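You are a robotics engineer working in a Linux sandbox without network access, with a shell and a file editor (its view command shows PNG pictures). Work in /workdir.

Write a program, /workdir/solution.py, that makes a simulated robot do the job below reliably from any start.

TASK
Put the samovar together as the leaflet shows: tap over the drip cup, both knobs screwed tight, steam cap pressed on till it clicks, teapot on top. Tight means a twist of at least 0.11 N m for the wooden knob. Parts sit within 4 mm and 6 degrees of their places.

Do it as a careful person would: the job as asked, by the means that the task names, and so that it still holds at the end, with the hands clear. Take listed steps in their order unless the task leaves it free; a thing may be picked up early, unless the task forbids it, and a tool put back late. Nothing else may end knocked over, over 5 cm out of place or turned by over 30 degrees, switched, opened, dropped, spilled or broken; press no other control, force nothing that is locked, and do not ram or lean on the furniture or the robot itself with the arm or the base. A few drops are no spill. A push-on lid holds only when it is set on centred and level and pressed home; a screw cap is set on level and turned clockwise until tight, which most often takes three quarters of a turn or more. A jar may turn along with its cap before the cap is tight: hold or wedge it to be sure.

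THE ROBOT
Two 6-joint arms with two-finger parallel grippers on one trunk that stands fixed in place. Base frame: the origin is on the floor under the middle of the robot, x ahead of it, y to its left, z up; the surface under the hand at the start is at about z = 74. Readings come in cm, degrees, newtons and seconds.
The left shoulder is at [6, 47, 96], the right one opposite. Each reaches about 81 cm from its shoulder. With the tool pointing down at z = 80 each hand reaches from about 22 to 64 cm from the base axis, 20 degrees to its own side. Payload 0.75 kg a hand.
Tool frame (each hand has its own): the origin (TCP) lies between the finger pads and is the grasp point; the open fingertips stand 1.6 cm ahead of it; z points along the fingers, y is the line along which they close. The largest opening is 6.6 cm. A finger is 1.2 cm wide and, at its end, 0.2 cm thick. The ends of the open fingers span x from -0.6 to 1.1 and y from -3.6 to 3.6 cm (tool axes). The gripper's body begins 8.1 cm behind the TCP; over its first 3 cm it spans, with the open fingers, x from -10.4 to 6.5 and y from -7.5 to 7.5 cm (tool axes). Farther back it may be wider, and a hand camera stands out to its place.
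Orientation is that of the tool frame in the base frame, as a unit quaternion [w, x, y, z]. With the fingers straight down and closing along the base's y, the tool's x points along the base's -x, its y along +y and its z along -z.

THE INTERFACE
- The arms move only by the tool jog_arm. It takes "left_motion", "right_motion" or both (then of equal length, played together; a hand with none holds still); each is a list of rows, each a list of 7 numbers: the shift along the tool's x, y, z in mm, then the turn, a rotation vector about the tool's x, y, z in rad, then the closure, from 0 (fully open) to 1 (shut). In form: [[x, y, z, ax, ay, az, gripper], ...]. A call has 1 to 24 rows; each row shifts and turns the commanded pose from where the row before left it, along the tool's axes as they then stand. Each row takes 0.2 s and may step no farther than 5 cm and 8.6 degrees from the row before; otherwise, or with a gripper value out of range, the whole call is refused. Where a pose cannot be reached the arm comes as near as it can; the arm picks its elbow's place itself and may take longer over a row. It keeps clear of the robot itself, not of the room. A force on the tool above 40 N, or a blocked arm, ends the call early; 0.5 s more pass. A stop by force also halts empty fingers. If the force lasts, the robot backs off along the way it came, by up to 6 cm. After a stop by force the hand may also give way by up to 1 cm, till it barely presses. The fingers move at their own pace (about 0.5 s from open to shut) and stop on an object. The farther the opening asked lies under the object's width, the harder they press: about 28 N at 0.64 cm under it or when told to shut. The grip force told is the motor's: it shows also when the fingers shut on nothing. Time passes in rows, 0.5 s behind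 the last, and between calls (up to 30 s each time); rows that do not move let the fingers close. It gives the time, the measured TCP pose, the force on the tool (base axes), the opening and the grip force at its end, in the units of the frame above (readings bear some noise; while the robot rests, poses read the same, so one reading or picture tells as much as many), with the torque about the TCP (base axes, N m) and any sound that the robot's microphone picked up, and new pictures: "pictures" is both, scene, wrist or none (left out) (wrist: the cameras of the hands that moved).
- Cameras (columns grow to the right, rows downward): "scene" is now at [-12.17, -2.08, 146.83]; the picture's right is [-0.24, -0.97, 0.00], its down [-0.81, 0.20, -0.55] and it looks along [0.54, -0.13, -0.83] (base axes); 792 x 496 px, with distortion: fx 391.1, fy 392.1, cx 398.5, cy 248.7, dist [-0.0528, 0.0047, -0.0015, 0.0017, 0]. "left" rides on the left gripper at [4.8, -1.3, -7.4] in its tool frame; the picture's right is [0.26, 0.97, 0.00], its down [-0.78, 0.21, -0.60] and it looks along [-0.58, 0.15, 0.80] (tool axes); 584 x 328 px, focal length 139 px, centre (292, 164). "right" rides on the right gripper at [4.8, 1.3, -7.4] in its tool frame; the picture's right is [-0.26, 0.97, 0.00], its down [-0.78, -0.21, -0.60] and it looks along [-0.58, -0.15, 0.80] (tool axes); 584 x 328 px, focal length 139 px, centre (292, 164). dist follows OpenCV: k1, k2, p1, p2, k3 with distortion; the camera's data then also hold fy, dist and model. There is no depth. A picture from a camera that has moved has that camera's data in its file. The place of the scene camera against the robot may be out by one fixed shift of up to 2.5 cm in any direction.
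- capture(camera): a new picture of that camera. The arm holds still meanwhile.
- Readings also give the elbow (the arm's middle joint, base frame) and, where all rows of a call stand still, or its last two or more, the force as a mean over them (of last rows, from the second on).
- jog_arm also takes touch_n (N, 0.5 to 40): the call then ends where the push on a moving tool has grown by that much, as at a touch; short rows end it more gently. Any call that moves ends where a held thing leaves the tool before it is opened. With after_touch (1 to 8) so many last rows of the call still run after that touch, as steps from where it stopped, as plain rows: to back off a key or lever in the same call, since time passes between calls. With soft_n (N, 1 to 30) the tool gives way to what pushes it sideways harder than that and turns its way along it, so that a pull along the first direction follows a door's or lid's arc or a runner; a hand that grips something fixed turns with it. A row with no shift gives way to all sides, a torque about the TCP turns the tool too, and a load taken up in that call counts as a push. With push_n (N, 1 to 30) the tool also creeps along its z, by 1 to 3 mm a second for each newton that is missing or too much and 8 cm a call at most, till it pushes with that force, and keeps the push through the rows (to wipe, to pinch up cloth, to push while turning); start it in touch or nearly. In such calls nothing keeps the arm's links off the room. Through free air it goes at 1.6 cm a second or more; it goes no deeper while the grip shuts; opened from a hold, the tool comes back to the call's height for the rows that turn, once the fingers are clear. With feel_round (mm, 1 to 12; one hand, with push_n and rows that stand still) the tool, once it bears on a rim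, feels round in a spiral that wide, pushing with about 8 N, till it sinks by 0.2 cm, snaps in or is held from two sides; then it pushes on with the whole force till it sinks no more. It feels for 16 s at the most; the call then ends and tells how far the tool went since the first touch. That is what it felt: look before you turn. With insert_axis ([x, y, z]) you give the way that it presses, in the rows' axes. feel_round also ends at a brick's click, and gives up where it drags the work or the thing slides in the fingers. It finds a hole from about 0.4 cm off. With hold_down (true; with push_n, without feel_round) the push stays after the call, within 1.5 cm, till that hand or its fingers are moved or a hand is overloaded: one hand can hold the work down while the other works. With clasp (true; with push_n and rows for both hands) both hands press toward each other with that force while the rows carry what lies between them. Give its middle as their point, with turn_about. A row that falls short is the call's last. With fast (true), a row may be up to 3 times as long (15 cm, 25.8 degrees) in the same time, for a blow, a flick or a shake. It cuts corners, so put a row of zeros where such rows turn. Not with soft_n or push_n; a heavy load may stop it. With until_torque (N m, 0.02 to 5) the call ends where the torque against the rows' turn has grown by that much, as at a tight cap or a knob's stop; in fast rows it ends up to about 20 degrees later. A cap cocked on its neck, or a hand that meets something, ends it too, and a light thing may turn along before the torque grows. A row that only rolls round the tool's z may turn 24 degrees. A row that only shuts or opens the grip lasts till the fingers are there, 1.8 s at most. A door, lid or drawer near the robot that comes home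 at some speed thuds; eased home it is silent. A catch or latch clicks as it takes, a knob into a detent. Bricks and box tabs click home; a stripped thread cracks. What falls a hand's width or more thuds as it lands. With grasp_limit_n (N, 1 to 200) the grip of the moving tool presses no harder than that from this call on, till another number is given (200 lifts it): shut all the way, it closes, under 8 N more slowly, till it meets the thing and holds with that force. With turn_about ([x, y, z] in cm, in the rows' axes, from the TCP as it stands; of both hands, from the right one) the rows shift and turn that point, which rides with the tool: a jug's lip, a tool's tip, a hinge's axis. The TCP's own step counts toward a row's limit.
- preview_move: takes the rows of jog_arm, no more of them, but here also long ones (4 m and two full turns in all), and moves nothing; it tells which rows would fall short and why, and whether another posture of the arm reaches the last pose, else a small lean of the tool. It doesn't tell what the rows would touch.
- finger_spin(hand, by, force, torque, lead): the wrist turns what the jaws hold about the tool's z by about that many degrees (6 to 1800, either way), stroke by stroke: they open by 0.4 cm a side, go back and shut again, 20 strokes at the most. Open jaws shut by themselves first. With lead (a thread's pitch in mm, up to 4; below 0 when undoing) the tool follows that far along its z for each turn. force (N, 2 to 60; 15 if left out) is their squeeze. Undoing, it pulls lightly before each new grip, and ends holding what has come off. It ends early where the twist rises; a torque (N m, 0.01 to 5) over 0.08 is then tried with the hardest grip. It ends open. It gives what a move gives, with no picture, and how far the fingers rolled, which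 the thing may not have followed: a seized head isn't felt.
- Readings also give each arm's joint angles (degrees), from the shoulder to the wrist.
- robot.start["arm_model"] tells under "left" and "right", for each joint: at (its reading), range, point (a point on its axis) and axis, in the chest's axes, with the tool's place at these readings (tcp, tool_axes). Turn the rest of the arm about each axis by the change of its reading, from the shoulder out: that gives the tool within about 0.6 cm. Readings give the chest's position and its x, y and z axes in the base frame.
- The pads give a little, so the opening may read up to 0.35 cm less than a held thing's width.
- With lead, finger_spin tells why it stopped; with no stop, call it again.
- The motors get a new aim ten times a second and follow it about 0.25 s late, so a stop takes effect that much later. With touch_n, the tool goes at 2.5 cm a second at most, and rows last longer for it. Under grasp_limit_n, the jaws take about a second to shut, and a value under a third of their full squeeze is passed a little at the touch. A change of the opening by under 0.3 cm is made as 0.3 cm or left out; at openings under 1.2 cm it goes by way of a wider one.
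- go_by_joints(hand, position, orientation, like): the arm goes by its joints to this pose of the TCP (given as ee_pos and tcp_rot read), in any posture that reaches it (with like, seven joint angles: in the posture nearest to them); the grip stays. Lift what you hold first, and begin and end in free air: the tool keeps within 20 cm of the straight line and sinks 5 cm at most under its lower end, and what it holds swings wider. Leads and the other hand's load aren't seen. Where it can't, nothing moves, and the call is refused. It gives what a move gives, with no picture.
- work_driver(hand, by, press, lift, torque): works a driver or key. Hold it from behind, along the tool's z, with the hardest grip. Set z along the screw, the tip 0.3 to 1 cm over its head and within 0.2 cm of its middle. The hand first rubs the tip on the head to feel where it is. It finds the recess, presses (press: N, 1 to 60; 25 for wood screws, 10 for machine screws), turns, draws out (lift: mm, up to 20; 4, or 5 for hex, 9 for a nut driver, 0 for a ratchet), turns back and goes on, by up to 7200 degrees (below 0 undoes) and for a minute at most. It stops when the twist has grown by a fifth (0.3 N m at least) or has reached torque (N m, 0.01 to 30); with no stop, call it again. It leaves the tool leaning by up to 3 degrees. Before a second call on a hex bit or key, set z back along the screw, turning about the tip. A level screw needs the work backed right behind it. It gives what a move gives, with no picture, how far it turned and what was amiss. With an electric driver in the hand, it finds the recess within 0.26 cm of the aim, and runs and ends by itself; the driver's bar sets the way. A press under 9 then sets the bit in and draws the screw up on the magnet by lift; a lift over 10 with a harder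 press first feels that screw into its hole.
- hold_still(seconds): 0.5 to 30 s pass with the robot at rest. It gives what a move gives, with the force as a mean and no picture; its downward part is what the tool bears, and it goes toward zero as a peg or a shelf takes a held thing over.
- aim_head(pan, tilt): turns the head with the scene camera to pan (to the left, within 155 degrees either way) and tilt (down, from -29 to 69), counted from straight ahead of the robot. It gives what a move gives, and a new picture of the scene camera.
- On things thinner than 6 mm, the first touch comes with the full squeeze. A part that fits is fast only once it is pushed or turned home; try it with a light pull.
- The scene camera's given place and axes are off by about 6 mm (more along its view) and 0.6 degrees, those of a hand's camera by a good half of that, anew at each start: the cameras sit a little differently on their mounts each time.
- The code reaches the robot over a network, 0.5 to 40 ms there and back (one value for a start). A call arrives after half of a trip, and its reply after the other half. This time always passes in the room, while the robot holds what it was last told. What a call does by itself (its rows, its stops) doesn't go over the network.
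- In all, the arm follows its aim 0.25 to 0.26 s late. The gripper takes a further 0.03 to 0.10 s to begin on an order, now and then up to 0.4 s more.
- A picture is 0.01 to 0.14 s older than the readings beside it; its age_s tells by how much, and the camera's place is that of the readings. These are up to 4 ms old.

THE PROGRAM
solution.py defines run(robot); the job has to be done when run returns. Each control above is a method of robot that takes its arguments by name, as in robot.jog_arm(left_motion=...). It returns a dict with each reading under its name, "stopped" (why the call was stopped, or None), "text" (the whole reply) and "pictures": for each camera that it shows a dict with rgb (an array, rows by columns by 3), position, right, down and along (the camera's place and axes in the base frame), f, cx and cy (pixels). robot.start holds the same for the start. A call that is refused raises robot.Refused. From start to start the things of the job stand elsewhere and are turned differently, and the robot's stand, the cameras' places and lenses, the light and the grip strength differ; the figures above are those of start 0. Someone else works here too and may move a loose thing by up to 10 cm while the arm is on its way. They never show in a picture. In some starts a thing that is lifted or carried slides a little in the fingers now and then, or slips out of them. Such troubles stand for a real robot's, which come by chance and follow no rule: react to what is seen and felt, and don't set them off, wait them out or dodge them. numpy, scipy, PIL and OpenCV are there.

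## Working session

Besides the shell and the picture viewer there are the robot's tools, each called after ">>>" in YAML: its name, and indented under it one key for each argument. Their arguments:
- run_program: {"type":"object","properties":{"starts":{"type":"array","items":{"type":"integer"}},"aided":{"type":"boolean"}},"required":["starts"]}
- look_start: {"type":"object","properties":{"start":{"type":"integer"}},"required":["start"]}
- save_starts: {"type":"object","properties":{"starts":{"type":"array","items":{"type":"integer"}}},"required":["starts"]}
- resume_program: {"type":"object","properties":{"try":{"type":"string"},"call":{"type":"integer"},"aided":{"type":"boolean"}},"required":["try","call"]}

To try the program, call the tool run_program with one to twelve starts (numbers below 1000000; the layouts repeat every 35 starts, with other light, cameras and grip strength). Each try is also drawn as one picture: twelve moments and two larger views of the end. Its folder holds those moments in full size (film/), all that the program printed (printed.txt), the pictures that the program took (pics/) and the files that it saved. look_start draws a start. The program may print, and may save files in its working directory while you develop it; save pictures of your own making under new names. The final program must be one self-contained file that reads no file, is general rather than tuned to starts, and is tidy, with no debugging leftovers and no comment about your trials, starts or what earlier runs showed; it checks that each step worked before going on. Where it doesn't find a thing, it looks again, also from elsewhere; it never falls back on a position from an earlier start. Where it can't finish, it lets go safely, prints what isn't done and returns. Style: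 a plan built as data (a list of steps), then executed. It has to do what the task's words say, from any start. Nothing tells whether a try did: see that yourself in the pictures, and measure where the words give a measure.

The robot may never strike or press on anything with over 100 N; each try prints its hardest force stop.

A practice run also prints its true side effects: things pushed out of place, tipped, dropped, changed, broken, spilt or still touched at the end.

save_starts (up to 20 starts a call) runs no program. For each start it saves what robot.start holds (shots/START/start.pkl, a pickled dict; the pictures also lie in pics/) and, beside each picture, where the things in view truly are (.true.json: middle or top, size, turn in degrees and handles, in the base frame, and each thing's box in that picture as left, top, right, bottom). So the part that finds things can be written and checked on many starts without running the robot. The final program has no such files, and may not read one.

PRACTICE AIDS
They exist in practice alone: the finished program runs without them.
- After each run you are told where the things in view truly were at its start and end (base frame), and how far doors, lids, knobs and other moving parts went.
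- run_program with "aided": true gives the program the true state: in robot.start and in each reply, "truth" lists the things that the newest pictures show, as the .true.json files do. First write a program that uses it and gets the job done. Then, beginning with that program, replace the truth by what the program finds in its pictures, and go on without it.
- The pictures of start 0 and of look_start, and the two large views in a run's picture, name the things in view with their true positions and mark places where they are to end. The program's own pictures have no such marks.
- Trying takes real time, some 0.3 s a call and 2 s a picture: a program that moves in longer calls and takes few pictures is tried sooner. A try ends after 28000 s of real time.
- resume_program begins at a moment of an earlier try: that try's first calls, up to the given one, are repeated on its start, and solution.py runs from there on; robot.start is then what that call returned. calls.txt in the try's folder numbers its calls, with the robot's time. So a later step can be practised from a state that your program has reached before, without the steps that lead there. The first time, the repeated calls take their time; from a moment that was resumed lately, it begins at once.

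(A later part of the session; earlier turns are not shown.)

```bash
cd /workdir/dev; cat build.sh main.py; cat src/00_head.py src/10_geometry.py src/20_kinematics.py
```

```text
#!/bin/bash
# dev build: all modules + hooks + optional experiment file
cd /workdir/dev
{ for f in src/*.py; do cat $f; echo; echo; done; cat devhooks.py; [ -n "$1" ] && cat "$@"; } > /workdir/solution.py
python3 -c "import ast;ast.parse(open('/workdir/solution.py').read())"
_run=run
def run(robot):
    try:
        if globals().get('CK'):
            w,part=restore(robot,CK)
            for step in PLAN[list(STEPS).index(part):list(STEPS).index(globals().get('LAST','teapot lid'))+1]:
                if not w.attempt(step): break
            w.withdraw()
        else:
            if globals().get('LAST'): del PLAN[list(STEPS).index(LAST)+1:]
            _run(robot)
    except Exception as e:
        say(traceback.format_exc());print('ERR',repr(e))
    dump()
import copy
import itertools
from collections import namedtuple

import cv2
import numpy as np
from numpy.linalg import inv, norm
from scipy.sparse import csgraph, csr_matrix
from scipy.spatial import cKDTree
from scipy.spatial.transform import Rotation


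# ---------------------------------------------------------------- geometry
# Lengths are in cm. A pose is a 4 x 4 matrix; most helpers also take stacks of them.

X, Y, Z = np.eye(3)


def turn(axis, degrees):
    """The pose that turns about an axis through the origin."""
    degrees = np.asarray(degrees, float)
    vectors = np.radians(degrees).reshape(-1, 1) * axis
    out = np.tile(np.eye(4), (len(vectors), 1, 1))
    out[:, :3, :3] = Rotation.from_rotvec(vectors).as_matrix()
    return out.reshape(degrees.shape + (4, 4))


def shift(*vector):
    out = np.eye(4)
    out[:3, 3] = np.hstack(vector)
    return out


def apply(pose, points):
    return points @ np.swapaxes(pose[..., :3, :3], -1, -2) + pose[..., None, :3, 3]


def nudge(pose, step):
    """Shift a pose by step[:3] and turn it about its origin by step[3:] (rad), in base axes."""
    out = pose.copy()
    out[:3, :3] = Rotation.from_rotvec(step[3:]).as_matrix() @ pose[:3, :3]
    out[:3, 3] += step[:3]
    return out


def between(start, end):
    """The step that nudges start to end."""
    spin = Rotation.from_matrix(end[:3, :3] @ start[:3, :3].T).as_rotvec()
    return np.r_[end[:3, 3] - start[:3, 3], spin]


def strides(poses):
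    return np.array([between(start, end) for start, end in zip(poses, poses[1:])])


def unit(vectors):
    return vectors / np.maximum(norm(vectors, axis=-1, keepdims=True), 1e-9)


def wrap(degrees):
    return (degrees + 180) % 360 - 180


def heading(vector):
    return np.degrees(np.arctan2(vector[..., 1], vector[..., 0]))


def lean(pose):
    """Degrees between a pose's z and the vertical."""
    return np.degrees(np.arccos(np.clip(pose[2, 2], -1, 1)))


def spread(across, up, tilt, yaw):
    """The covariance of a nudge, from its standard deviations in cm and degrees."""
    return np.diag(np.r_[across, across, up, np.radians([tilt, tilt, yaw])] ** 2)


def one_way(*step):
    """The covariance of a nudge that goes one way only, from its standard deviation."""
    return np.outer(np.hstack(step), np.hstack(step))


def spin(pose, degrees):
    """The covariance of a turn about a pose's own z."""
    return one_way(0, 0, 0, pose[:3, 2] * np.radians(degrees))


def turn_from(pose, other):
    """Degrees by which the other pose is turned about this one's z."""
    return heading((inv(pose) @ other)[..., :3, 0])


def raised(poses, height):
    return shift(0, 0, height) @ poses


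def placed_at(places, rest):
    """Poses for places (x, y, yaw) of a part that rests like this at the origin."""
    poses = turn(Z, places[:, 2]) @ rest
    poses[:, :2, 3] = places[:, :2]
    return poses
# ---------------------------------------------------------------- kinematics
# Joint angles are in degrees, counted alike for both arms.

HANDS = ('left', 'right')
SHOULDERS = {'left': np.array([6, 47, 96.]), 'right': np.array([6, -47, 96.])}
READING_SIGNS = {'left': np.array([-1, 1, 1, -1, 1, -1]), 'right': np.ones(6)}
JOINT_AXES = np.array([Z, Y, Y, Z, Y, Z])
UPPER_ARM, FOREARM, HAND_LENGTH = np.array([5.955, 0, 30]), 30, 19.97
LINKS = [shift(0, 0, 0), shift(0, 0, 0), shift(UPPER_ARM), shift(0, 0, FOREARM), shift(0, 0, 0), shift(0, 0, 0)]
LOWEST, HIGHEST = np.array([-100, -70, 22, -100, 12, -165]), np.array([100, 71.5, 165, 100, 122, 165])
END_STOPS = np.array([[-175, -104, 0, -175, -105, -175], [175, 70, 175, 175, 126, 175]])
JOINT_SWEEP = np.array([.9, .9, .7, .3, .35, .15])  # cm of the hand for a degree
DOWN = np.diag([-1., 1, -1, 1])


def chain(hand, joints):
    """The frames of the six joints and of the tool."""
    frames = [shift(SHOULDERS[hand])]
    for k, (link, axis) in enumerate(zip(LINKS, JOINT_AXES)):
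        frames.append(frames[-1] @ link @ turn(axis, joints[..., k]))
    return frames[1:] + [frames[-1] @ shift(0, 0, HAND_LENGTH)]


def jacobian(frames):
    """The tool's nudge for one degree of each joint."""
    axes = np.array([frame[:3, :3] @ axis for frame, axis in zip(frames, JOINT_AXES)])
    levers = frames[-1][:3, 3] - np.array([frame[:3, 3] for frame in frames[:6]])
    return np.radians(np.hstack([np.cross(axes, levers), axes]).T)


def solve(hand, tools):
    """Joint angles for tool poses, elbow up; a pose out of reach gets a straight arm."""
    wrist = tools[..., :3, 3] - HAND_LENGTH * tools[..., :3, 2] - SHOULDERS[hand]
    upper, crook = norm(UPPER_ARM), np.arctan2(UPPER_ARM[0], UPPER_ARM[2])
    bend = np.arccos(np.clip(((wrist ** 2).sum(-1) - upper ** 2 - FOREARM ** 2) / (2 * upper * FOREARM), -1, 1))
    pitch = (np.arctan2(norm(wrist[..., :2], axis=-1), wrist[..., 2]) - crook
             - np.arctan2(FOREARM * np.sin(bend), upper + FOREARM * np.cos(bend)))
    waist, shoulder, elbow = heading(wrist), np.degrees(pitch), np.degrees(bend + crook)
    rest = turn(Y, -shoulder - elbow) @ turn(Z, -waist) @ tools
    return np.stack([waist, shoulder, elbow, heading(rest[..., :2, 2]), np.degrees(np.arccos(np.clip(rest[..., 2, 2], -1, 1))),
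                     heading(rest[..., 2, :2] * [-1, 1])], -1)


def torques(hand, joints, load):
    """What the arm's weight and a load (N) at the tool put on each joint, in N m."""
    frames = chain(hand, joints)
    weights = [(2, 8.85), (3, 7.65), (6, 2.45 + load)]
    return np.stack([sum(weight * np.cross(frames[at][..., :3, 3] - frames[k][..., :3, 3], frames[k][..., :3, :3] @ axis)[..., 2]
                         for at, weight in weights if at > k) for k, axis in enumerate(JOINT_AXES)], -1) / 100


def leeway(joints):
    """Degrees to the nearest limit of the working range."""
    return np.minimum(joints - LOWEST, HIGHEST - joints).min(-1)


def read_pose(reply, hand):
    pose = shift(reply[hand + '_ee_pos'])
    pose[:3, :3] = Rotation.from_quat(np.roll(reply[hand + '_tcp_rot'], -1)).as_matrix()
    return pose


def read_joints(reply, hand):
    """The joint readings, made finer by the tool's pose, which is told with more digits."""
    joints = np.delete(reply[hand + '_joint angles'], 2) * READING_SIGNS[hand]
    frames, weights = chain(hand, joints), np.array([200, 200, 200, 1500, 1500, 1500])
    slopes = jacobian(frames) * weights[:, None]
    miss = between(frames[-1], read_pose(reply, hand)) * weights
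    return joints + np.linalg.solve(slopes.T @ slopes + 900 * np.eye(6), slopes.T @ miss)
```

```bash
cd /workdir/dev; cat src/30_marks.py src/40_vision.py
```

```text
# ---------------------------------------------------------------- marks
# A mark is a run of points on a part's edge. Each row holds a point, the edge's direction, the way
# outward across it, the side from which it shows, and the tint in which the inside exceeds the outside.

BRIGHT, DARK, WARM, COOL, BROWN, EITHER, LINE, GLINT = range(8)
TINTS = np.array([[.4, .4, .2], [-.2, -.6, -.2], [.9, -.4, -.5], [-.9, .4, .5], [.5, -1, 0],
                  [.4, .4, .2], [.4, .4, .2], [-.3, -.3, -.4]])


def mark(points, along, outward, facing, tint):
    columns = [np.broadcast_to(column, points.shape) for column in (points, along, outward, facing)]
    return np.hstack(columns + [np.full((len(points), 1), tint)])


def ring(radius, z, tint, side=0, at=(0, 0)):
    """A level circle, seen all round (side 0) or only on its near (1) or far (-1) side."""
    angles = np.linspace(0, 2 * np.pi, int(16 + 10 * radius), endpoint=False)
    out = np.c_[np.cos(angles), np.sin(angles), 0 * angles]
    return mark(out * radius + [*at, z], np.cross(Z, out), out, side * out if side else Z, tint)


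def line(start, end, outward, tint, facing=(0, 0, 0), pitch=.4):
    start, end = np.array(start, float), np.array(end, float)
    count = int(np.ceil(norm(end - start) / pitch)) + 1
    points = np.linspace(start, end, count + 2)[1:-1]
    return mark(points, unit(end - start), np.array(outward, float), np.array(facing, float), tint)


def outline(profile, tint, eye, frame=np.eye(4), ends=True):
    """The outline of a body turned from (radius, z) points, rising, about the z of frame."""
    eye = apply(inv(frame), eye[None])[0]
    rows, faces = [np.zeros((0, 13))], [(0, -1)]
    for (r0, z0), (r1, z1) in zip(profile, profile[1:]):
        flare = (r1 - r0) / (z1 - z0)
        faces.append((1, -flare))
        cosine = (r0 + flare * (eye[2] - z0)) / max(np.hypot(*eye[:2]), 1e-6)
        if abs(cosine) < .97:
            for angle in np.arctan2(eye[1], eye[0]) + np.array([1, -1]) * np.arccos(cosine):
                out = np.array([np.cos(angle), np.sin(angle), 0])
                rows.append(line(out * r0 + Z * z0, out * r1 + Z * z1, out - flare * Z, tint, pitch=.2 + r0 / 12))
    faces.append((0, 1))
    for (radius, z), below, above in list(zip(profile, faces, faces[1:]))[slice(None) if ends else slice(1, -1)]:
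        if below[0] * above[1] > below[1] * above[0]:
            edge = ring(radius, z, tint)
            normals = [unit(edge[:, 6:9] * out + Z * up) for out, up in (below, above)]
            shown = [((eye - edge[:, :3]) * normal).sum(1) > 0 for normal in normals]
            edge[:, 6:9], edge[:, 9:12] = normals[0] + normals[1], 0
            rows.append(edge[shown[0] != shown[1]])
    rows = np.vstack(rows)
    rows[:, :12] = (rows[:, :12].reshape(-1, 3) @ frame[:3, :3].T).reshape(-1, 12)
    rows[:, :3] += frame[:3, 3]
    return rows


def rod(start, end, radius, tint, eye):
    """The two flanks of a round rod."""
    start, end = np.array(start, float), np.array(end, float)
    side = unit(np.cross(end - start, eye - start))
    return np.vstack([line(start + radius * out, end + radius * out, out, tint) for out in (side, -side)])


def hidden(points, eye, drums):
    """Which points lie behind or in upright drums (x, y, radius, bottom, top) as seen from eye."""
    out = np.zeros(len(points), bool)
    ray = eye - points
    rise = np.where(abs(ray[:, 2]) < 1e-6, 1e-6, ray[:, 2])
    flat = np.maximum((ray[:, :2] ** 2).sum(1), 1e-9)
    for x, y, radius, bottom, top in drums:
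        cuts = (np.array([[bottom], [top]]) - points[:, 2]) / rise
        first, last = np.maximum(cuts.min(0), 0), np.minimum(cuts.max(0), 1)
        offset = points[:, :2] - (x, y)
        nearest = np.clip(-(offset * ray[:, :2]).sum(1) / flat, first, np.maximum(first, last))
        out |= (first < last) & (norm(offset + nearest[:, None] * ray[:, :2], axis=1) < radius)
    return out
# ---------------------------------------------------------------- vision

ROUNDS = ((5, 1.5), (3, 1.), (2, .7), (1.5, .7), (1.5, .7))  # pixels of reach and blur in each round of a fit


class Picture:
    """A camera's picture with the camera's pose (x right, y down, z along)."""

    def __init__(self, data, pose=None):
        self.rgb = np.asarray(data['rgb'], np.float32)
        self.focal = np.array([data['f'], data.get('fy', data['f'])])
        self.centre = np.array([data['cx'], data['cy']], float)
        self.dist = np.array(data.get('dist', np.zeros(5)), float)
        if pose is None:
            pose = np.eye(4)
            pose[:3, :3] = Rotation.from_matrix(np.c_[data['right'], data['down'], data['along']]).as_matrix()
            pose[:3, 3] = data['position']
        self.pose = pose
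        self.free = np.ones(self.rgb.shape[:2], np.uint8)
        self.blurred, self.camera = {}, None

    def project(self, points):
        local = (points - self.pose[:3, 3]) @ self.pose[:3, :3]
        flat = local[..., :2] / np.maximum(local[..., 2:], .05)
        if self.dist.any():
            k1, k2, p1, p2, k3 = self.dist
            x, y = np.moveaxis(np.clip(flat, -2, 2), -1, 0)
            square = x * x + y * y
            gain = 1 + square * (k1 + square * (k2 + square * k3))
            flat = np.stack([x * gain + 2 * p1 * x * y + p2 * (square + 2 * x * x),
                             y * gain + 2 * p2 * x * y + p1 * (square + 2 * y * y)], -1)
        return flat * self.focal + self.centre - .5

    def on_level(self, pixels, z):
        """Where the rays through pixels meet the level z."""
        pixels = np.asarray(pixels, float).reshape(-1, 1, 2)
        flat = cv2.undistortPoints((pixels + .5 - self.centre) / self.focal, np.eye(3), self.dist)[:, 0]
        rays = np.c_[flat, np.ones(len(flat))] @ self.pose[:3, :3].T
        return self.pose[:3, 3] + rays * (z - self.pose[2, 3]) / np.minimum(rays[:, 2:], -1e-3)

    def sees(self, pixels):
        height, width = self.free.shape
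        column, row = np.moveaxis(np.rint(np.clip(pixels, -9, 9999)).astype(int), -1, 0)
        inside = (column > 1) & (column < width - 2) & (row > 1) & (row < height - 2)
        return inside & (self.free[row * inside, column * inside] > 0)

    def colours(self, pixels, blur):
        if blur not in self.blurred:
            self.blurred[blur] = cv2.GaussianBlur(self.rgb, (0, 0), blur)
        grid = pixels.reshape(-1, pixels.shape[-2], 2).astype(np.float32)
        pieces = [cv2.remap(self.blurred[blur], grid[i:i + 30000], None, cv2.INTER_LINEAR,
                            borderMode=cv2.BORDER_REPLICATE) for i in range(0, len(grid), 30000)]
        return np.vstack(pieces).reshape(pixels.shape[:-1] + (3,))

    def response(self, pixels, normals, tints, blur):
        """How strongly the picture shows each mark at pixels (mark, trial, 2)."""
        reach = normals[:, None] * max(blur, .9)
        weights = TINTS[tints][:, None]
        inner, outer = ((self.colours(pixels + sign * reach, blur) * weights).sum(-1) for sign in (-1, 1))
        out = np.where(tints[:, None] == EITHER, abs(inner - outer), inner - outer)
        thin = tints >= LINE
        if thin.any():
            inner, middle, outer = ((self.colours(pixels[thin] + k * reach[thin], blur) * weights[thin]).sum(-1)
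                                    for k in (-1.7, 0, 1.7))
            out[thin] = (inner + outer - 2 * middle - .5 * abs(inner - outer)) * blur * 1.5
        return out


def placed_marks(picture, shape, pose, screens=()):
    """A shape's marks that should show: base points, pixels, outward normals in the picture and tints."""
    eye = apply(inv(pose), picture.pose[None, :3, 3])[0]
    marks = shape.marks(eye)
    marks = marks[((eye - marks[:, :3]) * marks[:, 9:12]).sum(1) >= 0]
    marks = marks[~hidden(marks[:, :3], eye, shape.opaque)]
    points = apply(pose, marks[:, :3])
    pixels = picture.project(points)
    keep = picture.sees(pixels)
    for other, other_pose in screens:
        back = inv(other_pose)
        keep &= ~hidden(apply(back, points), apply(back, picture.pose[None, :3, 3])[0], other.screen)
    marks, points, pixels = marks[keep], points[keep], pixels[keep]
    tangents, outward = (picture.project(points + .02 * marks[:, k:k + 3] @ pose[:3, :3].T) - pixels for k in (3, 6))
    normals = unit(tangents[:, ::-1] * [1, -1])
    normals *= np.where((normals * outward).sum(1) < 0, -1, 1)[:, None]
    return points, pixels, normals, marks[:, 12].astype(int)


def edge_offsets(picture, pixels, normals, tints, reach, blur):
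    """How far along its normal each mark's edge lies, in pixels, and how plain it is (0 to 1)."""
    trials = np.arange(-reach - .5, reach + .6, .5)
    strength = picture.response(pixels[:, None] + normals[:, None] * trials[:, None], normals, tints, blur)
    peak = (strength[:, 1:-1] >= strength[:, :-2]) & (strength[:, 1:-1] > strength[:, 2:])
    merit = np.where(peak, strength[:, 1:-1], 0) * np.exp(-(trials[1:-1] / reach) ** 2)
    best = merit.argmax(1) + 1
    before, top, after = (strength[np.arange(len(best)), best + k] for k in (-1, 0, 1))
    offsets = trials[best] + .25 * np.clip((before - after) / np.minimum(before - 2 * top + after, -1e-6), -2, 2)
    return offsets, np.clip((top - 3) / 9, 0, 1) * (merit.max(1) > 0)


def pixel_slopes(picture, points, normals, origin):
    """How each mark moves along its normal for a nudge of the part about origin."""
    pixels = picture.project(points)
    slopes = np.stack([((picture.project(points + .01 * axis) - pixels) * normals).sum(1) / .01
                       for axis in np.eye(3)], 1)
    return np.hstack([slopes, np.cross(points - origin, slopes)])


def refine(picture, shape, pose, prior, doubt, screens=(), rounds=ROUNDS):
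    """Fit a shape to the picture's edges, starting at pose and held by a prior with covariance doubt.

    Returns the pose, the picture's information about it, the share of marks found and their number.
    """
    stiffness = inv(doubt)
    for reach, blur in rounds:
        points, pixels, normals, tints = placed_marks(picture, shape, pose, screens)
        if len(points) < 8:
            return pose, np.zeros((6, 6)), 0., 0
        offsets, plain = edge_offsets(picture, pixels, normals, tints, reach, blur)
        slopes = pixel_slopes(picture, points, normals, pose[:3, 3])
        pull, step, misses = between(pose, prior), np.zeros(6), offsets * .4
        for _ in range(5):
            weights = plain / (1 + (misses / (.3 * reach)) ** 2) ** 2 / (.5 + .1 * reach ** 2)
            information = slopes.T * weights @ slopes
            step = np.linalg.solve(information + stiffness, slopes.T * weights @ offsets + stiffness @ pull)
            misses = offsets - slopes @ step
        pose = nudge(pose, step)
    found = plain * np.exp(-(misses / .8) ** 2)
    return pose, information, found.mean(), len(points)


def best_turn(picture, shape, pose, swing, screens=()):
    """The pose, turned about its own axis by up to swing degrees, whose marks show best, and whether plainly so."""
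    def votes_for(turned):
        _, pixels, normals, tints = placed_marks(picture, shape, turned, screens)
        return (np.tanh(picture.response(pixels[:, None], normals, tints, .7) / 15) - .25).sum() if len(pixels) else 0

    yaws = np.arange(-swing, swing, 1.2)
    votes = np.array([votes_for(turned) for turned in pose @ turn(Z, yaws)])
    best = yaws[votes.argmax()]
    return pose @ turn(Z, best), votes.max() > max(7, votes[abs(wrap(yaws - best)) > 4].max() + 5)


def best_fitted_turn(picture, shape, pose, screens):
    """The best of the fits that start from turns about the shape's own axis, and whether it is plainly the best."""
    fits = [refine(picture, shape, start, start, spread(.15, .15, .5, 2), screens, ROUNDS[1:4])
            for start in pose @ turn(Z, range(-16, 17, 4))]
    poses, merits = np.array([fit[0] for fit in fits]), np.array([seen * (share - .3) for _, _, share, seen in fits])
    best = poses[merits.argmax()]
    return best, merits.max() > merits[abs(turn_from(best, poses)) > 3].max(initial=0) + 4


def search(picture, shape, guess, span, yaws=(0,), screens=(), depths=(-.9, 0, .9), count=5):
    """The best few poses of a shape among shifts across the view within span of guess, turns and depths."""
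    sight = guess[:3, 3] + shape.height * guess[:3, 2] - picture.pose[:3, 3]
    pitch = 1.6 * norm(sight) / picture.focal[0]
    steps = np.arange(-np.ceil(span / pitch), np.ceil(span / pitch) + 1) * pitch
    across = unit(np.cross(picture.pose[:3, 1], sight))
    shifts = (steps[:, None, None] * across + steps[:, None] * np.cross(unit(sight), across)).reshape(-1, 3)
    found = []
    for yaw, depth in itertools.product(yaws, depths):
        pose = nudge(guess, np.r_[depth * unit(sight), 0, 0, np.radians(yaw)])
        points, _, normals, tints = placed_marks(picture, shape, pose, screens)
        if len(points) < 8:
            continue
        pick = slice(None, None, len(points) // 120 + 1)
        pixels = picture.project(points[pick, None] + shifts)
        merit = np.tanh(picture.response(pixels, normals[pick], tints[pick], 1.5) / 20) * picture.sees(pixels)
        merit = merit.mean(0).reshape(len(steps), -1).astype(np.float32)
        peaks = np.flatnonzero(merit == cv2.dilate(merit, np.ones((5, 5))))
        found += [(merit.flat[k], shift(shifts[k]) @ pose) for k in peaks[np.argsort(-merit.flat[peaks])[:3]]]
    return [pose for _, pose in sorted(found, key=lambda item: -item[0])[:count]]


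def likely_poses(picture, shape, prior, doubt, screens):
    """Where to start fits of a shape: at its prior, and where a search leads if that is in much doubt."""
    pixel = norm(prior[:3, 3] + prior[:3, 2] * shape.height - picture.pose[:3, 3]) / picture.focal[0]
    span, swing = 2.8 * np.sqrt(np.linalg.eigvalsh(doubt[:3, :3])[-1]), 2.3 * np.sqrt(doubt[5, 5])
    pitch = min(5 * pixel / max(shape.radius, 1), .25)
    if span < 3 * pixel and swing < pitch:
        return [prior]
    yaws = np.degrees(np.arange(-int(swing / pitch), int(swing / pitch) + 1) * pitch)
    return [prior] + search(picture, shape, prior, span, yaws, screens, (-.9, 0, .9) if span > 1.5 else (0,), 4)
```

```bash
cd /workdir/dev; cat src/50_parts.py src/55_hand.py src/60_belief.py
```

```text
# ---------------------------------------------------------------- parts
# A part's origin is the middle of its underside. The tap, the drip cup and the steam nipple lie toward -y.

STUDS = [(6.2, 0), (-6.2, 0)]
NIPPLE = (0, -5.8)
SOCKET = (0, -12.25)


class Shape:
    """What a part looks like (marks, opaque drums) and what room it takes (solid drums, with a bore)."""

    def __init__(self, height, edges, solid, opaque=(), outlines=lambda eye: [], screen=None):
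        self.height = height
        self.edges = edges
        self.outlines = outlines
        self.opaque = opaque
        self.solid = np.array([(*drum, -9)[:6] for drum in solid], float)
        self.screen = screen or [(x, y, radius + .1, low, high) for x, y, radius, low, high, _ in self.solid]
        self.radius = (np.hypot(*self.solid[:, :2].T) + self.solid[:, 2]).max()

    def marks(self, eye):
        return np.vstack(self.edges + self.outlines(eye))


def plate_edges():
    sides = [turn(Z, angle)[:3, :3] for angle in (0, 90, 180, 270)]
    return ([line(side @ [-6, 6, 1.68], side @ [6, 6, 1.68], side @ Y, WARM) for side in sides[:2] + sides[3:]]
            + [line([s * 2.4, -6, 1.68], [s * 6, -6, 1.68], -Y, WARM) for s in (1, -1)]
            + [line([s * 2.04, -7, 1.32], [s * 2.04, -12.5, 1.32], s * X, WARM) for s in (1, -1)])


def urn_outline(eye):
    handles = [rod([s * 11.63, -2.2, 10.47], [s * 11.63, 2.2, 10.47], .87, WARM, eye) for s in (1, -1)]
    pipes = [rod([0, y0, z0], [0, y1, z1], .5, WARM, eye) for y0, z0, y1, z1 in ((-8.6, 5, -10.8, 5), (-15.1, 4, -15.2, 2.4))]
    return handles + pipes + [outline([(1.08, 3.7), (1.14, 6.3)], WARM, eye, shift(SOCKET, 0), ends=False)]


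def key_outline(eye):
    bow = [(.8, 3.05), (1.6, 4.33), (1.46, 5.64), (0, 6.3)]
    rows = [outline([(.45, 0), (.6, 2.4), (.9, 2.45), (.9, 2.75)], WARM, eye)]
    for side, face, ((x0, z0), (x1, z1)) in itertools.product((1, -1), (Y, -Y), zip(bow, bow[1:])):
        start, end = np.array([side * x0, 0, z0]) + .27 * face, np.array([side * x1, 0, z1]) + .27 * face
        rim = unit(np.array([side * (z1 - z0), 0, x0 - x1]))
        if (eye - start) @ rim * ((eye - start) @ face) < 0:
            rows.append(line(start, end, rim + face, WARM, pitch=.25))
    return rows


def knob_outline(eye):
    rows = outline([(1., 0), (1., 1.15), (1.22, 1.6), (1.23, 3.02), (.66, 3.55)], BROWN, eye)
    rows[rows[:, 2] < .1, 12] = WARM
    return [rows]


def stud_outlines(eye, knobs):
    return [KNOB.marks(eye - (*at, 1)) + np.r_[at, 1, [0] * 10] if at in knobs
            else outline([(.29, 1.), (.29, 1.75)], COOL, eye, shift(at, 0)) for at in STUDS]


def lid_pins(knobs=(), rings=()):
    """What shows the lid's turn, with or without its rings: the nipple, and the studs or the knobs that sit on them."""
    opaque = LID.opaque + [(*at, radius, low + 1, high + 1) for at in knobs for _, _, radius, low, high in KNOB.opaque]
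    return Shape(LID.height, [*rings, LID.edges[-1]], LID.solid, opaque, lambda eye: stud_outlines(eye, knobs))


def teapot_outline(eye):
    body = [(2.8, .3), (3.7, 1.2), (4.25, 2.4), (4.63, 3.7), (4.46, 5), (3.92, 6.1), (3.4, 6.8)]
    rods = [((4.9, 3.7), (5.9, 4.4), .7), ((6.3, 5.8), (7.25, 7.5), .43), ((-5.15, 6.5), (-6.35, 6.25), .42),
            ((-6.9, 4.8), (-7.05, 5.55), .42)]
    return [outline(body, BRIGHT, eye, ends=False)] + [rod([x0, 0, z0], [x1, 0, z1], radius, BRIGHT, eye)
                                                        for (x0, z0), (x1, z1), radius in rods]


FOOT = Shape(
    6.2, plate_edges() + [ring(4.25, 6.2, WARM, -1), ring(4.2, 6.2, BRIGHT, 1), ring(3.6, 6.2, DARK),
                          ring(2.66, 3.02, WARM, at=(0, -15.15))],
    [(0, 0, 4.25, 3.8, 6.2, 3.55), (0, 0, 4.25, 1.7, 3.8, 2.8), (0, 0, 6.3, 0, 1.7), (0, -8, 2.4, .8, 1.4),
     (0, -11.5, 2.4, .8, 1.4), (0, -15.15, 2.7, 0, 3.1)] + [(x, y, 2.2, 0, 1.7) for x in (-4.4, 4.4) for y in (-4.4, 4.4)],
    opaque=[(0, 0, 3.4, 1.8, 6.1), (0, 0, 4.1, 1.8, 5.5), (0, -15.15, 2.3, 1.5, 2.8)])
PAN = Shape(
    2., [ring(2.6, 2, BRIGHT), ring(2.39, 2, DARK), ring(.53, 2, BRIGHT)],
    [(0, 0, 2.6, 0, 2, 2.35), (0, 0, 2.6, 0, .25), (0, 0, .55, 0, 2)], screen=[(0, 0, 2.7, 0, 2)])
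GRATE = Shape(
    2.8, [ring(3.35, .3, DARK, -1), ring(3.35, 0, DARK, 1)],
    [(0, 0, 3.35, 0, .35), (0, 0, .6, 0, 2.8)], opaque=[(0, 0, .7, 0, 2.8)])
URN = Shape(
    17.8, [ring(8.05, 12.96, WARM, -1), ring(7.45, 12.96, DARK), ring(2.47, 17.8, BRIGHT), ring(2.1, 17.8, DARK),
           ring(1.16, 6.5, WARM, at=SOCKET), ring(.67, 6.5, DARK, at=SOCKET)],
    [(0, 0, 8.4, 4, 13), (0, 0, 6.8, 1.5, 4), (0, 0, 3.4, 0, 1.5), (0, 0, 2.4, 13, 17.8, 2.1), (0, -9.5, 1.2, 4.4, 5.6),
     (*SOCKET, 1.15, 3.5, 6.5), (0, -14, .7, 4.2, 5.5), (0, -15.1, .6, 2.2, 5)]
    + [(s * x, y, 1.3, 7.5, top) for s in (1, -1) for x, top in ((9.4, 9.5), (11.3, 11.4)) for y in (-2.2, 0, 2.2)],
    opaque=[(0, 0, 2.05, 3, 17.7), (0, 0, 7.3, 2, 12.8), (0, 0, 8., 5, 11.5)],
    outlines=urn_outline)
KEY = Shape(
    6.3, [], [(0, 0, .6, 0, 2.4), (0, 0, .9, 2.4, 2.8)] + [(x, 0, .35, 3 + abs(x), 6.3 - abs(x) / 2) for x in np.arange(-1.25, 1.3, .5)],
    opaque=[(0, 0, .8, 2.5, 2.7)] + [(x, 0, .22, 2.8 + 1.2 * abs(x), 6.1 - abs(x) / 2) for x in np.arange(-1.2, 1.3, .3)],
    outlines=key_outline, screen=[(0, 0, .9, 0, 3), (0, 0, 1.6, 3, 6.3)])
LID = Shape(
    3.4, [ring(8.1, .9, WARM), ring(7.56, 1, LINE), ring(3.97, 1, LINE), ring(2.55, 3.4, DARK), ring(.27, 1.84, DARK, at=NIPPLE)],
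    [(0, 0, 8.1, 0, 1, 2.55), (0, 0, 2.95, 1, 3.4, 2.55), (*NIPPLE, .5, 1, 1.9)] + [(*at, .3, 1, 1.7) for at in STUDS],
    opaque=[(0, 0, 2.45, 1, 3.3), (0, 0, 2.9, 1.1, 2.9)], outlines=lambda eye: stud_outlines(eye, ()))
LID_RINGS = Shape(3.4, LID.edges[:-1], LID.solid, LID.opaque)
KNOB = Shape(
    3.6, [ring(1.01, .13, GLINT, 1)], [(0, 0, 1.05, 0, 1.3), (0, 0, 1.25, 1.3, 3.6)],
    opaque=[(0, 0, .95, .05, 1.6), (0, 0, 1.18, 1.65, 3.05)], outlines=knob_outline)
CAP_PROFILE = [(.89, 0), (.92, 1.59), (.43, 2.1)]
CAP = Shape(2.1, [ring(.95, 1.59, BRIGHT, 1)], [(0, 0, .95, 0, 2.1)], outlines=lambda eye: [outline(CAP_PROFILE, WARM, eye)])
CAP_BEFORE_BRASS = Shape(
    2.1, [ring(.95, 1.59, EITHER, 1), ring(.43, 2.1, EITHER)], CAP.solid, outlines=lambda eye: [outline(CAP_PROFILE, EITHER, eye)])
CROWN = Shape(
    4.5, [ring(4.25, 4.5, WARM), ring(2.57, 3.19, DARK)],
    [(0, 0, 4.25, 3.2, 4.5, 4.05), (0, 0, 4.25, 2.8, 3.2, 2.55), (0, 0, 2.9, 0, 2.8, 2.55)],
    screen=[(0, 0, 4.35, 2.8, 4.5), (0, 0, 3, 0, 2.8)])
TEAPOT = Shape(
    7.9, [ring(2.78, 7.95, BRIGHT, -1), ring(2.25, 7.88, DARK, 1), ring(2.33, 6.9, DARK, -1)],
    [(0, 0, 4.55, 2, 5.4), (0, 0, 3.4, 0, 2), (0, 0, 3.7, 5.4, 6.3), (0, 0, 2.7, 6.3, 7.9, 2.24), (5.3, 0, 1, 2.5, 4.5),
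     (6.8, 0, 1.1, 4, 7.8), (-4.8, 0, .9, 2.4, 6.9), (-6.5, 0, 1, 2.8, 6.9)],
    opaque=[(0, 0, 1.9, 1, 6), (0, 0, 4.2, 2.6, 5.2)], outlines=teapot_outline)
TEAPOT_LID = Shape(
    3.3, [ring(2.8, .7, BRIGHT, -1), ring(2.8, .6, BRIGHT, 1), ring(2.59, .87, LINE, 1)],
    [(0, 0, 2.1, 0, .6), (0, 0, 2.8, .6, 1), (0, 0, 1.8, 1, 1.5), (0, 0, .78, 1.5, 3.3)], opaque=[(0, 0, .8, 1.5, 3.3)])
BLOCK = Shape(
    2.2, [line(side @ [-a, b, 2.2], side @ [a, b, 2.2], side @ Y, WARM, -side @ Y)
          for side, a, b in [(turn(Z, angle)[:3, :3], *((3, 2), (2, 3))[angle // 90 % 2]) for angle in (0, 90, 180, 270)]],
    [(x, 0, 2.5, 0, 2.2) for x in (-1.3, 1.3)])
LEAFLET = Shape(
    27., [np.zeros((0, 13))], [(x, y, radius, bottom, top) for y, radius, bottom, top in ((0, 10.5, 0, 9), (1, 7.5, 9, 18), (2, 4.5, 18, 27))
                               for x in np.linspace(radius - 22, 22 - radius, 7)] + [(x, -7, 3.5, 0, 9) for x in (-19, 19)])
# ---------------------------------------------------------------- the hand
# A finger's y is counted from its pad.

TABLE, WIDEST = 74., 6.6
PAD = np.array([.15, 0, .8])
FINGER_SECTIONS = [(1.45, -.35, .7, .3), (1., -.5, .8, .5), (.4, -.75, .95, .75), (-.4, -1, 1.15, 1.1),
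                   (-1.5, -1.4, 1.4, 1.5), (-2.9, -1.9, 1.7, 2), (-4.7, -2.6, 2.7, 2.6), (-6.8, -2.6, 2.6, 2.6)]
FINGER_HULLS = [[(x, y, z) for z, xs, ys in part for x in xs for y in ys] for part in (
    [(1.65, (-.35, .7), (0, .3)), (-3.6, (-2.2, 1.85), (.4, 2.2))],
    [(-3.6, (-2.2, 1.85), (.4, 2.2)), (-4.6, (-2.7, 2.8), (.5, 2.7)), (-7, (-2.8, 2.6), (.5, 2.7))])]


def finger_shape(hand):
    """The edges that the open fingers show to their hand's camera."""
    edges = []
    for side in (1, -1):
        lines = [((-.42, .07, 1.3), (-2.64, .67, -5), (-1, -1, 0)), ((.71, .43, 1.45), (1.25, 1.33, -.9), (1, 1, .5))]
        if side == (1 if hand == 'left' else -1):
            lines.append(((.4, -.02, 1.58), (-.25, .03, 1.68), (0, -1, 1)))
        for start, end, outward in np.array(lines):
            start, end = (np.array([start, end]) + Y * WIDEST / 2) * [1, side, 1]
            edges.append(line(start, end, outward * [1, side, 1], DARK, pitch=.15))
    return Shape(0, edges, [(0, 0, WIDEST / 2, 0, 0)])


def hand_balls(opening):
    """Balls (x, y, z, radius) in the tool's frame that cover the fingers and the gripper."""
    balls = [(x, side * (opening + thick) / 2, z, thick / 2) for z, back, front, thick in FINGER_SECTIONS
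             for x in np.linspace(back + thick / 2, front - thick / 2, 3) for side in (1, -1)]
    balls += [(x, y, -10, 2.4) for x in (-8.5, -5.3, -2, 1.3, 4.6) for y in (-5.8, -2, 2, 5.8)]
    return np.array(balls + [(4.8, 0, -8.2, 2.6), (0, 0, -14, 5), (0, 0, -19, 5)])


def arm_balls(hand, joints, balls):
    """Middles and radii of the balls that ride on the tool and of those that cover the forearm."""
    frames = chain(hand, joints)
    forearm = apply(frames[2], np.outer(np.linspace(0, FOREARM, 7), Z))
    return np.concatenate([apply(frames[-1], balls[:, :3]), forearm], -2), np.r_[balls[:, 3], [5] * 7]
# ---------------------------------------------------------------- belief

# An arm's flaws: lasting and passing joint errors (degrees), give under its own weight and
# under a newton of load, and errors of its mount and links.
FLAWS = np.r_[1, 1, 1, 1.8, 1.8, 2.2, .12, .12, .12, .2, .2, .2, .1, .1, .4, .015, .02, .08, .12, .12, .12, .15, .12, .12]
LASTING, PASSING, GIVE, BUILD = slice(0, 6), slice(6, 12), slice(12, 18), slice(18, 24)


class Belief:
    """A Kalman filter over the arms' flaws and the poses of things, each of which may ride on another."""

    def __init__(self):
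        self.doubt = np.zeros((0, 0))
        self.slots, self.parents, self.offsets, self.joints = {}, {}, {}, {}
        self.flaws = {hand: np.zeros(len(FLAWS)) for hand in HANDS}
        self.loads = dict.fromkeys(HANDS, 0.)
        for hand in HANDS:
            self.reserve(hand, np.diag(FLAWS ** 2))

    def reserve(self, name, doubt):
        if name not in self.slots:
            self.slots[name] = slice(len(self.doubt), len(self.doubt) + len(doubt))
            self.doubt = np.pad(self.doubt, (0, len(doubt)))
        slot = self.slots[name]
        self.doubt[slot] = self.doubt[:, slot] = 0
        self.doubt[slot, slot] = doubt

    def enter(self, name, offset, doubt, parent=None):
        self.reserve(name, doubt)
        self.parents[name], self.offsets[name] = parent, offset

    def swap(self, name, other):
        for table in (self.slots, self.parents, self.offsets):
            table[name], table[other] = table[other], table[name]

    def riders(self, name):
        """All that rides on a thing, and on that in turn."""
        return [rider for child, parent in self.parents.items() if parent == name for rider in [child, *self.riders(child)]]

    def loosen(self, name, doubt):
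        """Allow for a move of a thing, whose covariance is given in base axes."""
        axes = np.kron(np.eye(2), self.pose(self.parents[name])[:3, :3])
        self.doubt[self.slots[name], self.slots[name]] += axes.T @ doubt @ axes

    def read(self, hand, joints):
        """Take new joint readings; the passing errors fade with the way gone."""
        way = abs(joints - self.joints.get(hand, joints))
        kept = np.exp(-(way + way.mean()) / 25)
        rows = np.arange(len(self.doubt))[self.slots[hand]][PASSING]
        self.doubt[rows] *= kept[:, None]
        self.doubt[:, rows] *= kept
        self.doubt[rows, rows] += (1 - kept ** 2) * FLAWS[PASSING] ** 2
        self.flaws[hand][PASSING] *= kept
        self.joints[hand] = joints

    def tool(self, hand, joints):
        """The true pose of the tool at these readings, and its nudge for each flaw."""
        flaws = self.flaws[hand]
        frames = chain(hand, joints + flaws[LASTING] + flaws[PASSING])
        turns, lever = jacobian(frames), frames[-1][:3, 3] - SHOULDERS[hand]
        give = (turns * -turns[2] / [1, .3, .3, 1, .15, 1])[:, [1, 2, 4]]
        give = np.hstack([give, give * self.loads[hand]])
        build = np.zeros((6, 6))
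        build[:3] = np.c_[np.eye(3), np.radians(np.cross(X, lever)), frames[1][:3, 2], frames[2][:3, 2]]
        build[3, 3] = np.radians(1)
        return nudge(frames[-1], give @ flaws[GIVE] + build @ flaws[BUILD]), np.hstack([turns, turns, give, build])

    def readings_for(self, hand, tool):
        """The joint readings at which the tool truly has this pose."""
        errors, wanted = self.flaws[hand][LASTING] + self.flaws[hand][PASSING], tool
        for _ in range(3):
            joints = solve(hand, wanted) - errors
            wanted = nudge(chain(hand, joints + errors)[-1], between(self.tool(hand, joints)[0], tool))
        return joints

    def pose(self, name):
        if name is None:
            return np.eye(4)
        if name in HANDS:
            return self.tool(name, self.joints[name])[0]
        return self.pose(self.parents[name]) @ self.offsets[name]

    def slopes(self, name, origin):
        """How the state's errors move a thing, as a nudge about origin."""
        if name is None:
            return np.zeros((6, len(self.doubt)))
        if name in HANDS:
            out, (pose, own) = self.slopes(None, origin), self.tool(name, self.joints[name])
        else:
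            parent = self.pose(self.parents[name])
            out, pose = self.slopes(self.parents[name], origin), parent @ self.offsets[name]
            own = np.kron(np.eye(2), parent[:3, :3])
        out[:, self.slots[name]] += np.vstack([own[:3] + np.cross(own[3:].T, origin - pose[:3, 3]).T, own[3:]])
        return out

    def relation(self, name, other):
        """The slopes of a thing's pose against another's, and its doubt."""
        origin = self.pose(name)[:3, 3]
        slopes = self.slopes(name, origin) - self.slopes(other, origin)
        return slopes, slopes @ self.doubt @ slopes.T

    def turn_doubt(self, name, other):
        """By how many degrees a thing's heading against another's is in doubt."""
        return np.degrees(np.sqrt(self.relation(name, other)[1][5, 5]))

    def hang(self, name, parent):
        """Let a thing ride on another from now on."""
        frame, change = self.pose(parent), np.eye(len(self.doubt))
        change[self.slots[name]] = np.kron(np.eye(2), frame[:3, :3].T) @ self.relation(name, parent)[0]
        self.doubt = change @ self.doubt @ change.T
        self.offsets[name], self.parents[name] = inv(frame) @ self.pose(name), parent

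    def learn(self, name, other, information, pull):
        """Take a measurement of a thing against another, as its information and that times the nudge found."""
        slopes, doubt = self.relation(name, other)
        gain = self.doubt @ slopes.T @ inv(np.eye(6) + information @ doubt)
        self.doubt = self.doubt - gain @ information @ slopes @ self.doubt
        self.doubt = (self.doubt + self.doubt.T) / 2
        change = gain @ pull
        for hand in HANDS:
            self.flaws[hand] += change[self.slots[hand]]
        for thing, offset in self.offsets.items():
            self.offsets[thing] = nudge(offset, change[self.slots[thing]])

    def gauge(self, name, other, point, way, by, error):
        """Take it as known, within error, that a point of a thing lies farther along a way than believed."""
        slopes = np.r_[way, np.cross(point - self.pose(name)[:3, 3], way)] / error
        self.learn(name, other, np.outer(slopes, slopes), slopes * by / error)

    def align(self, name, other, pose, error):
        """Take it as known, within error (degrees), that a thing is turned about its own axis as in this pose."""
        information = one_way(0, 0, 0, pose[:3, 2] / np.radians(error))
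        self.learn(name, other, information, information @ between(self.pose(name), pose))

    def pin(self, name, other, pose, doubt):
        """Take it as known, within doubt, that a thing has this pose while the other is where it is believed."""
        self.learn(name, other, inv(doubt), inv(doubt) @ between(self.pose(name), pose))
```

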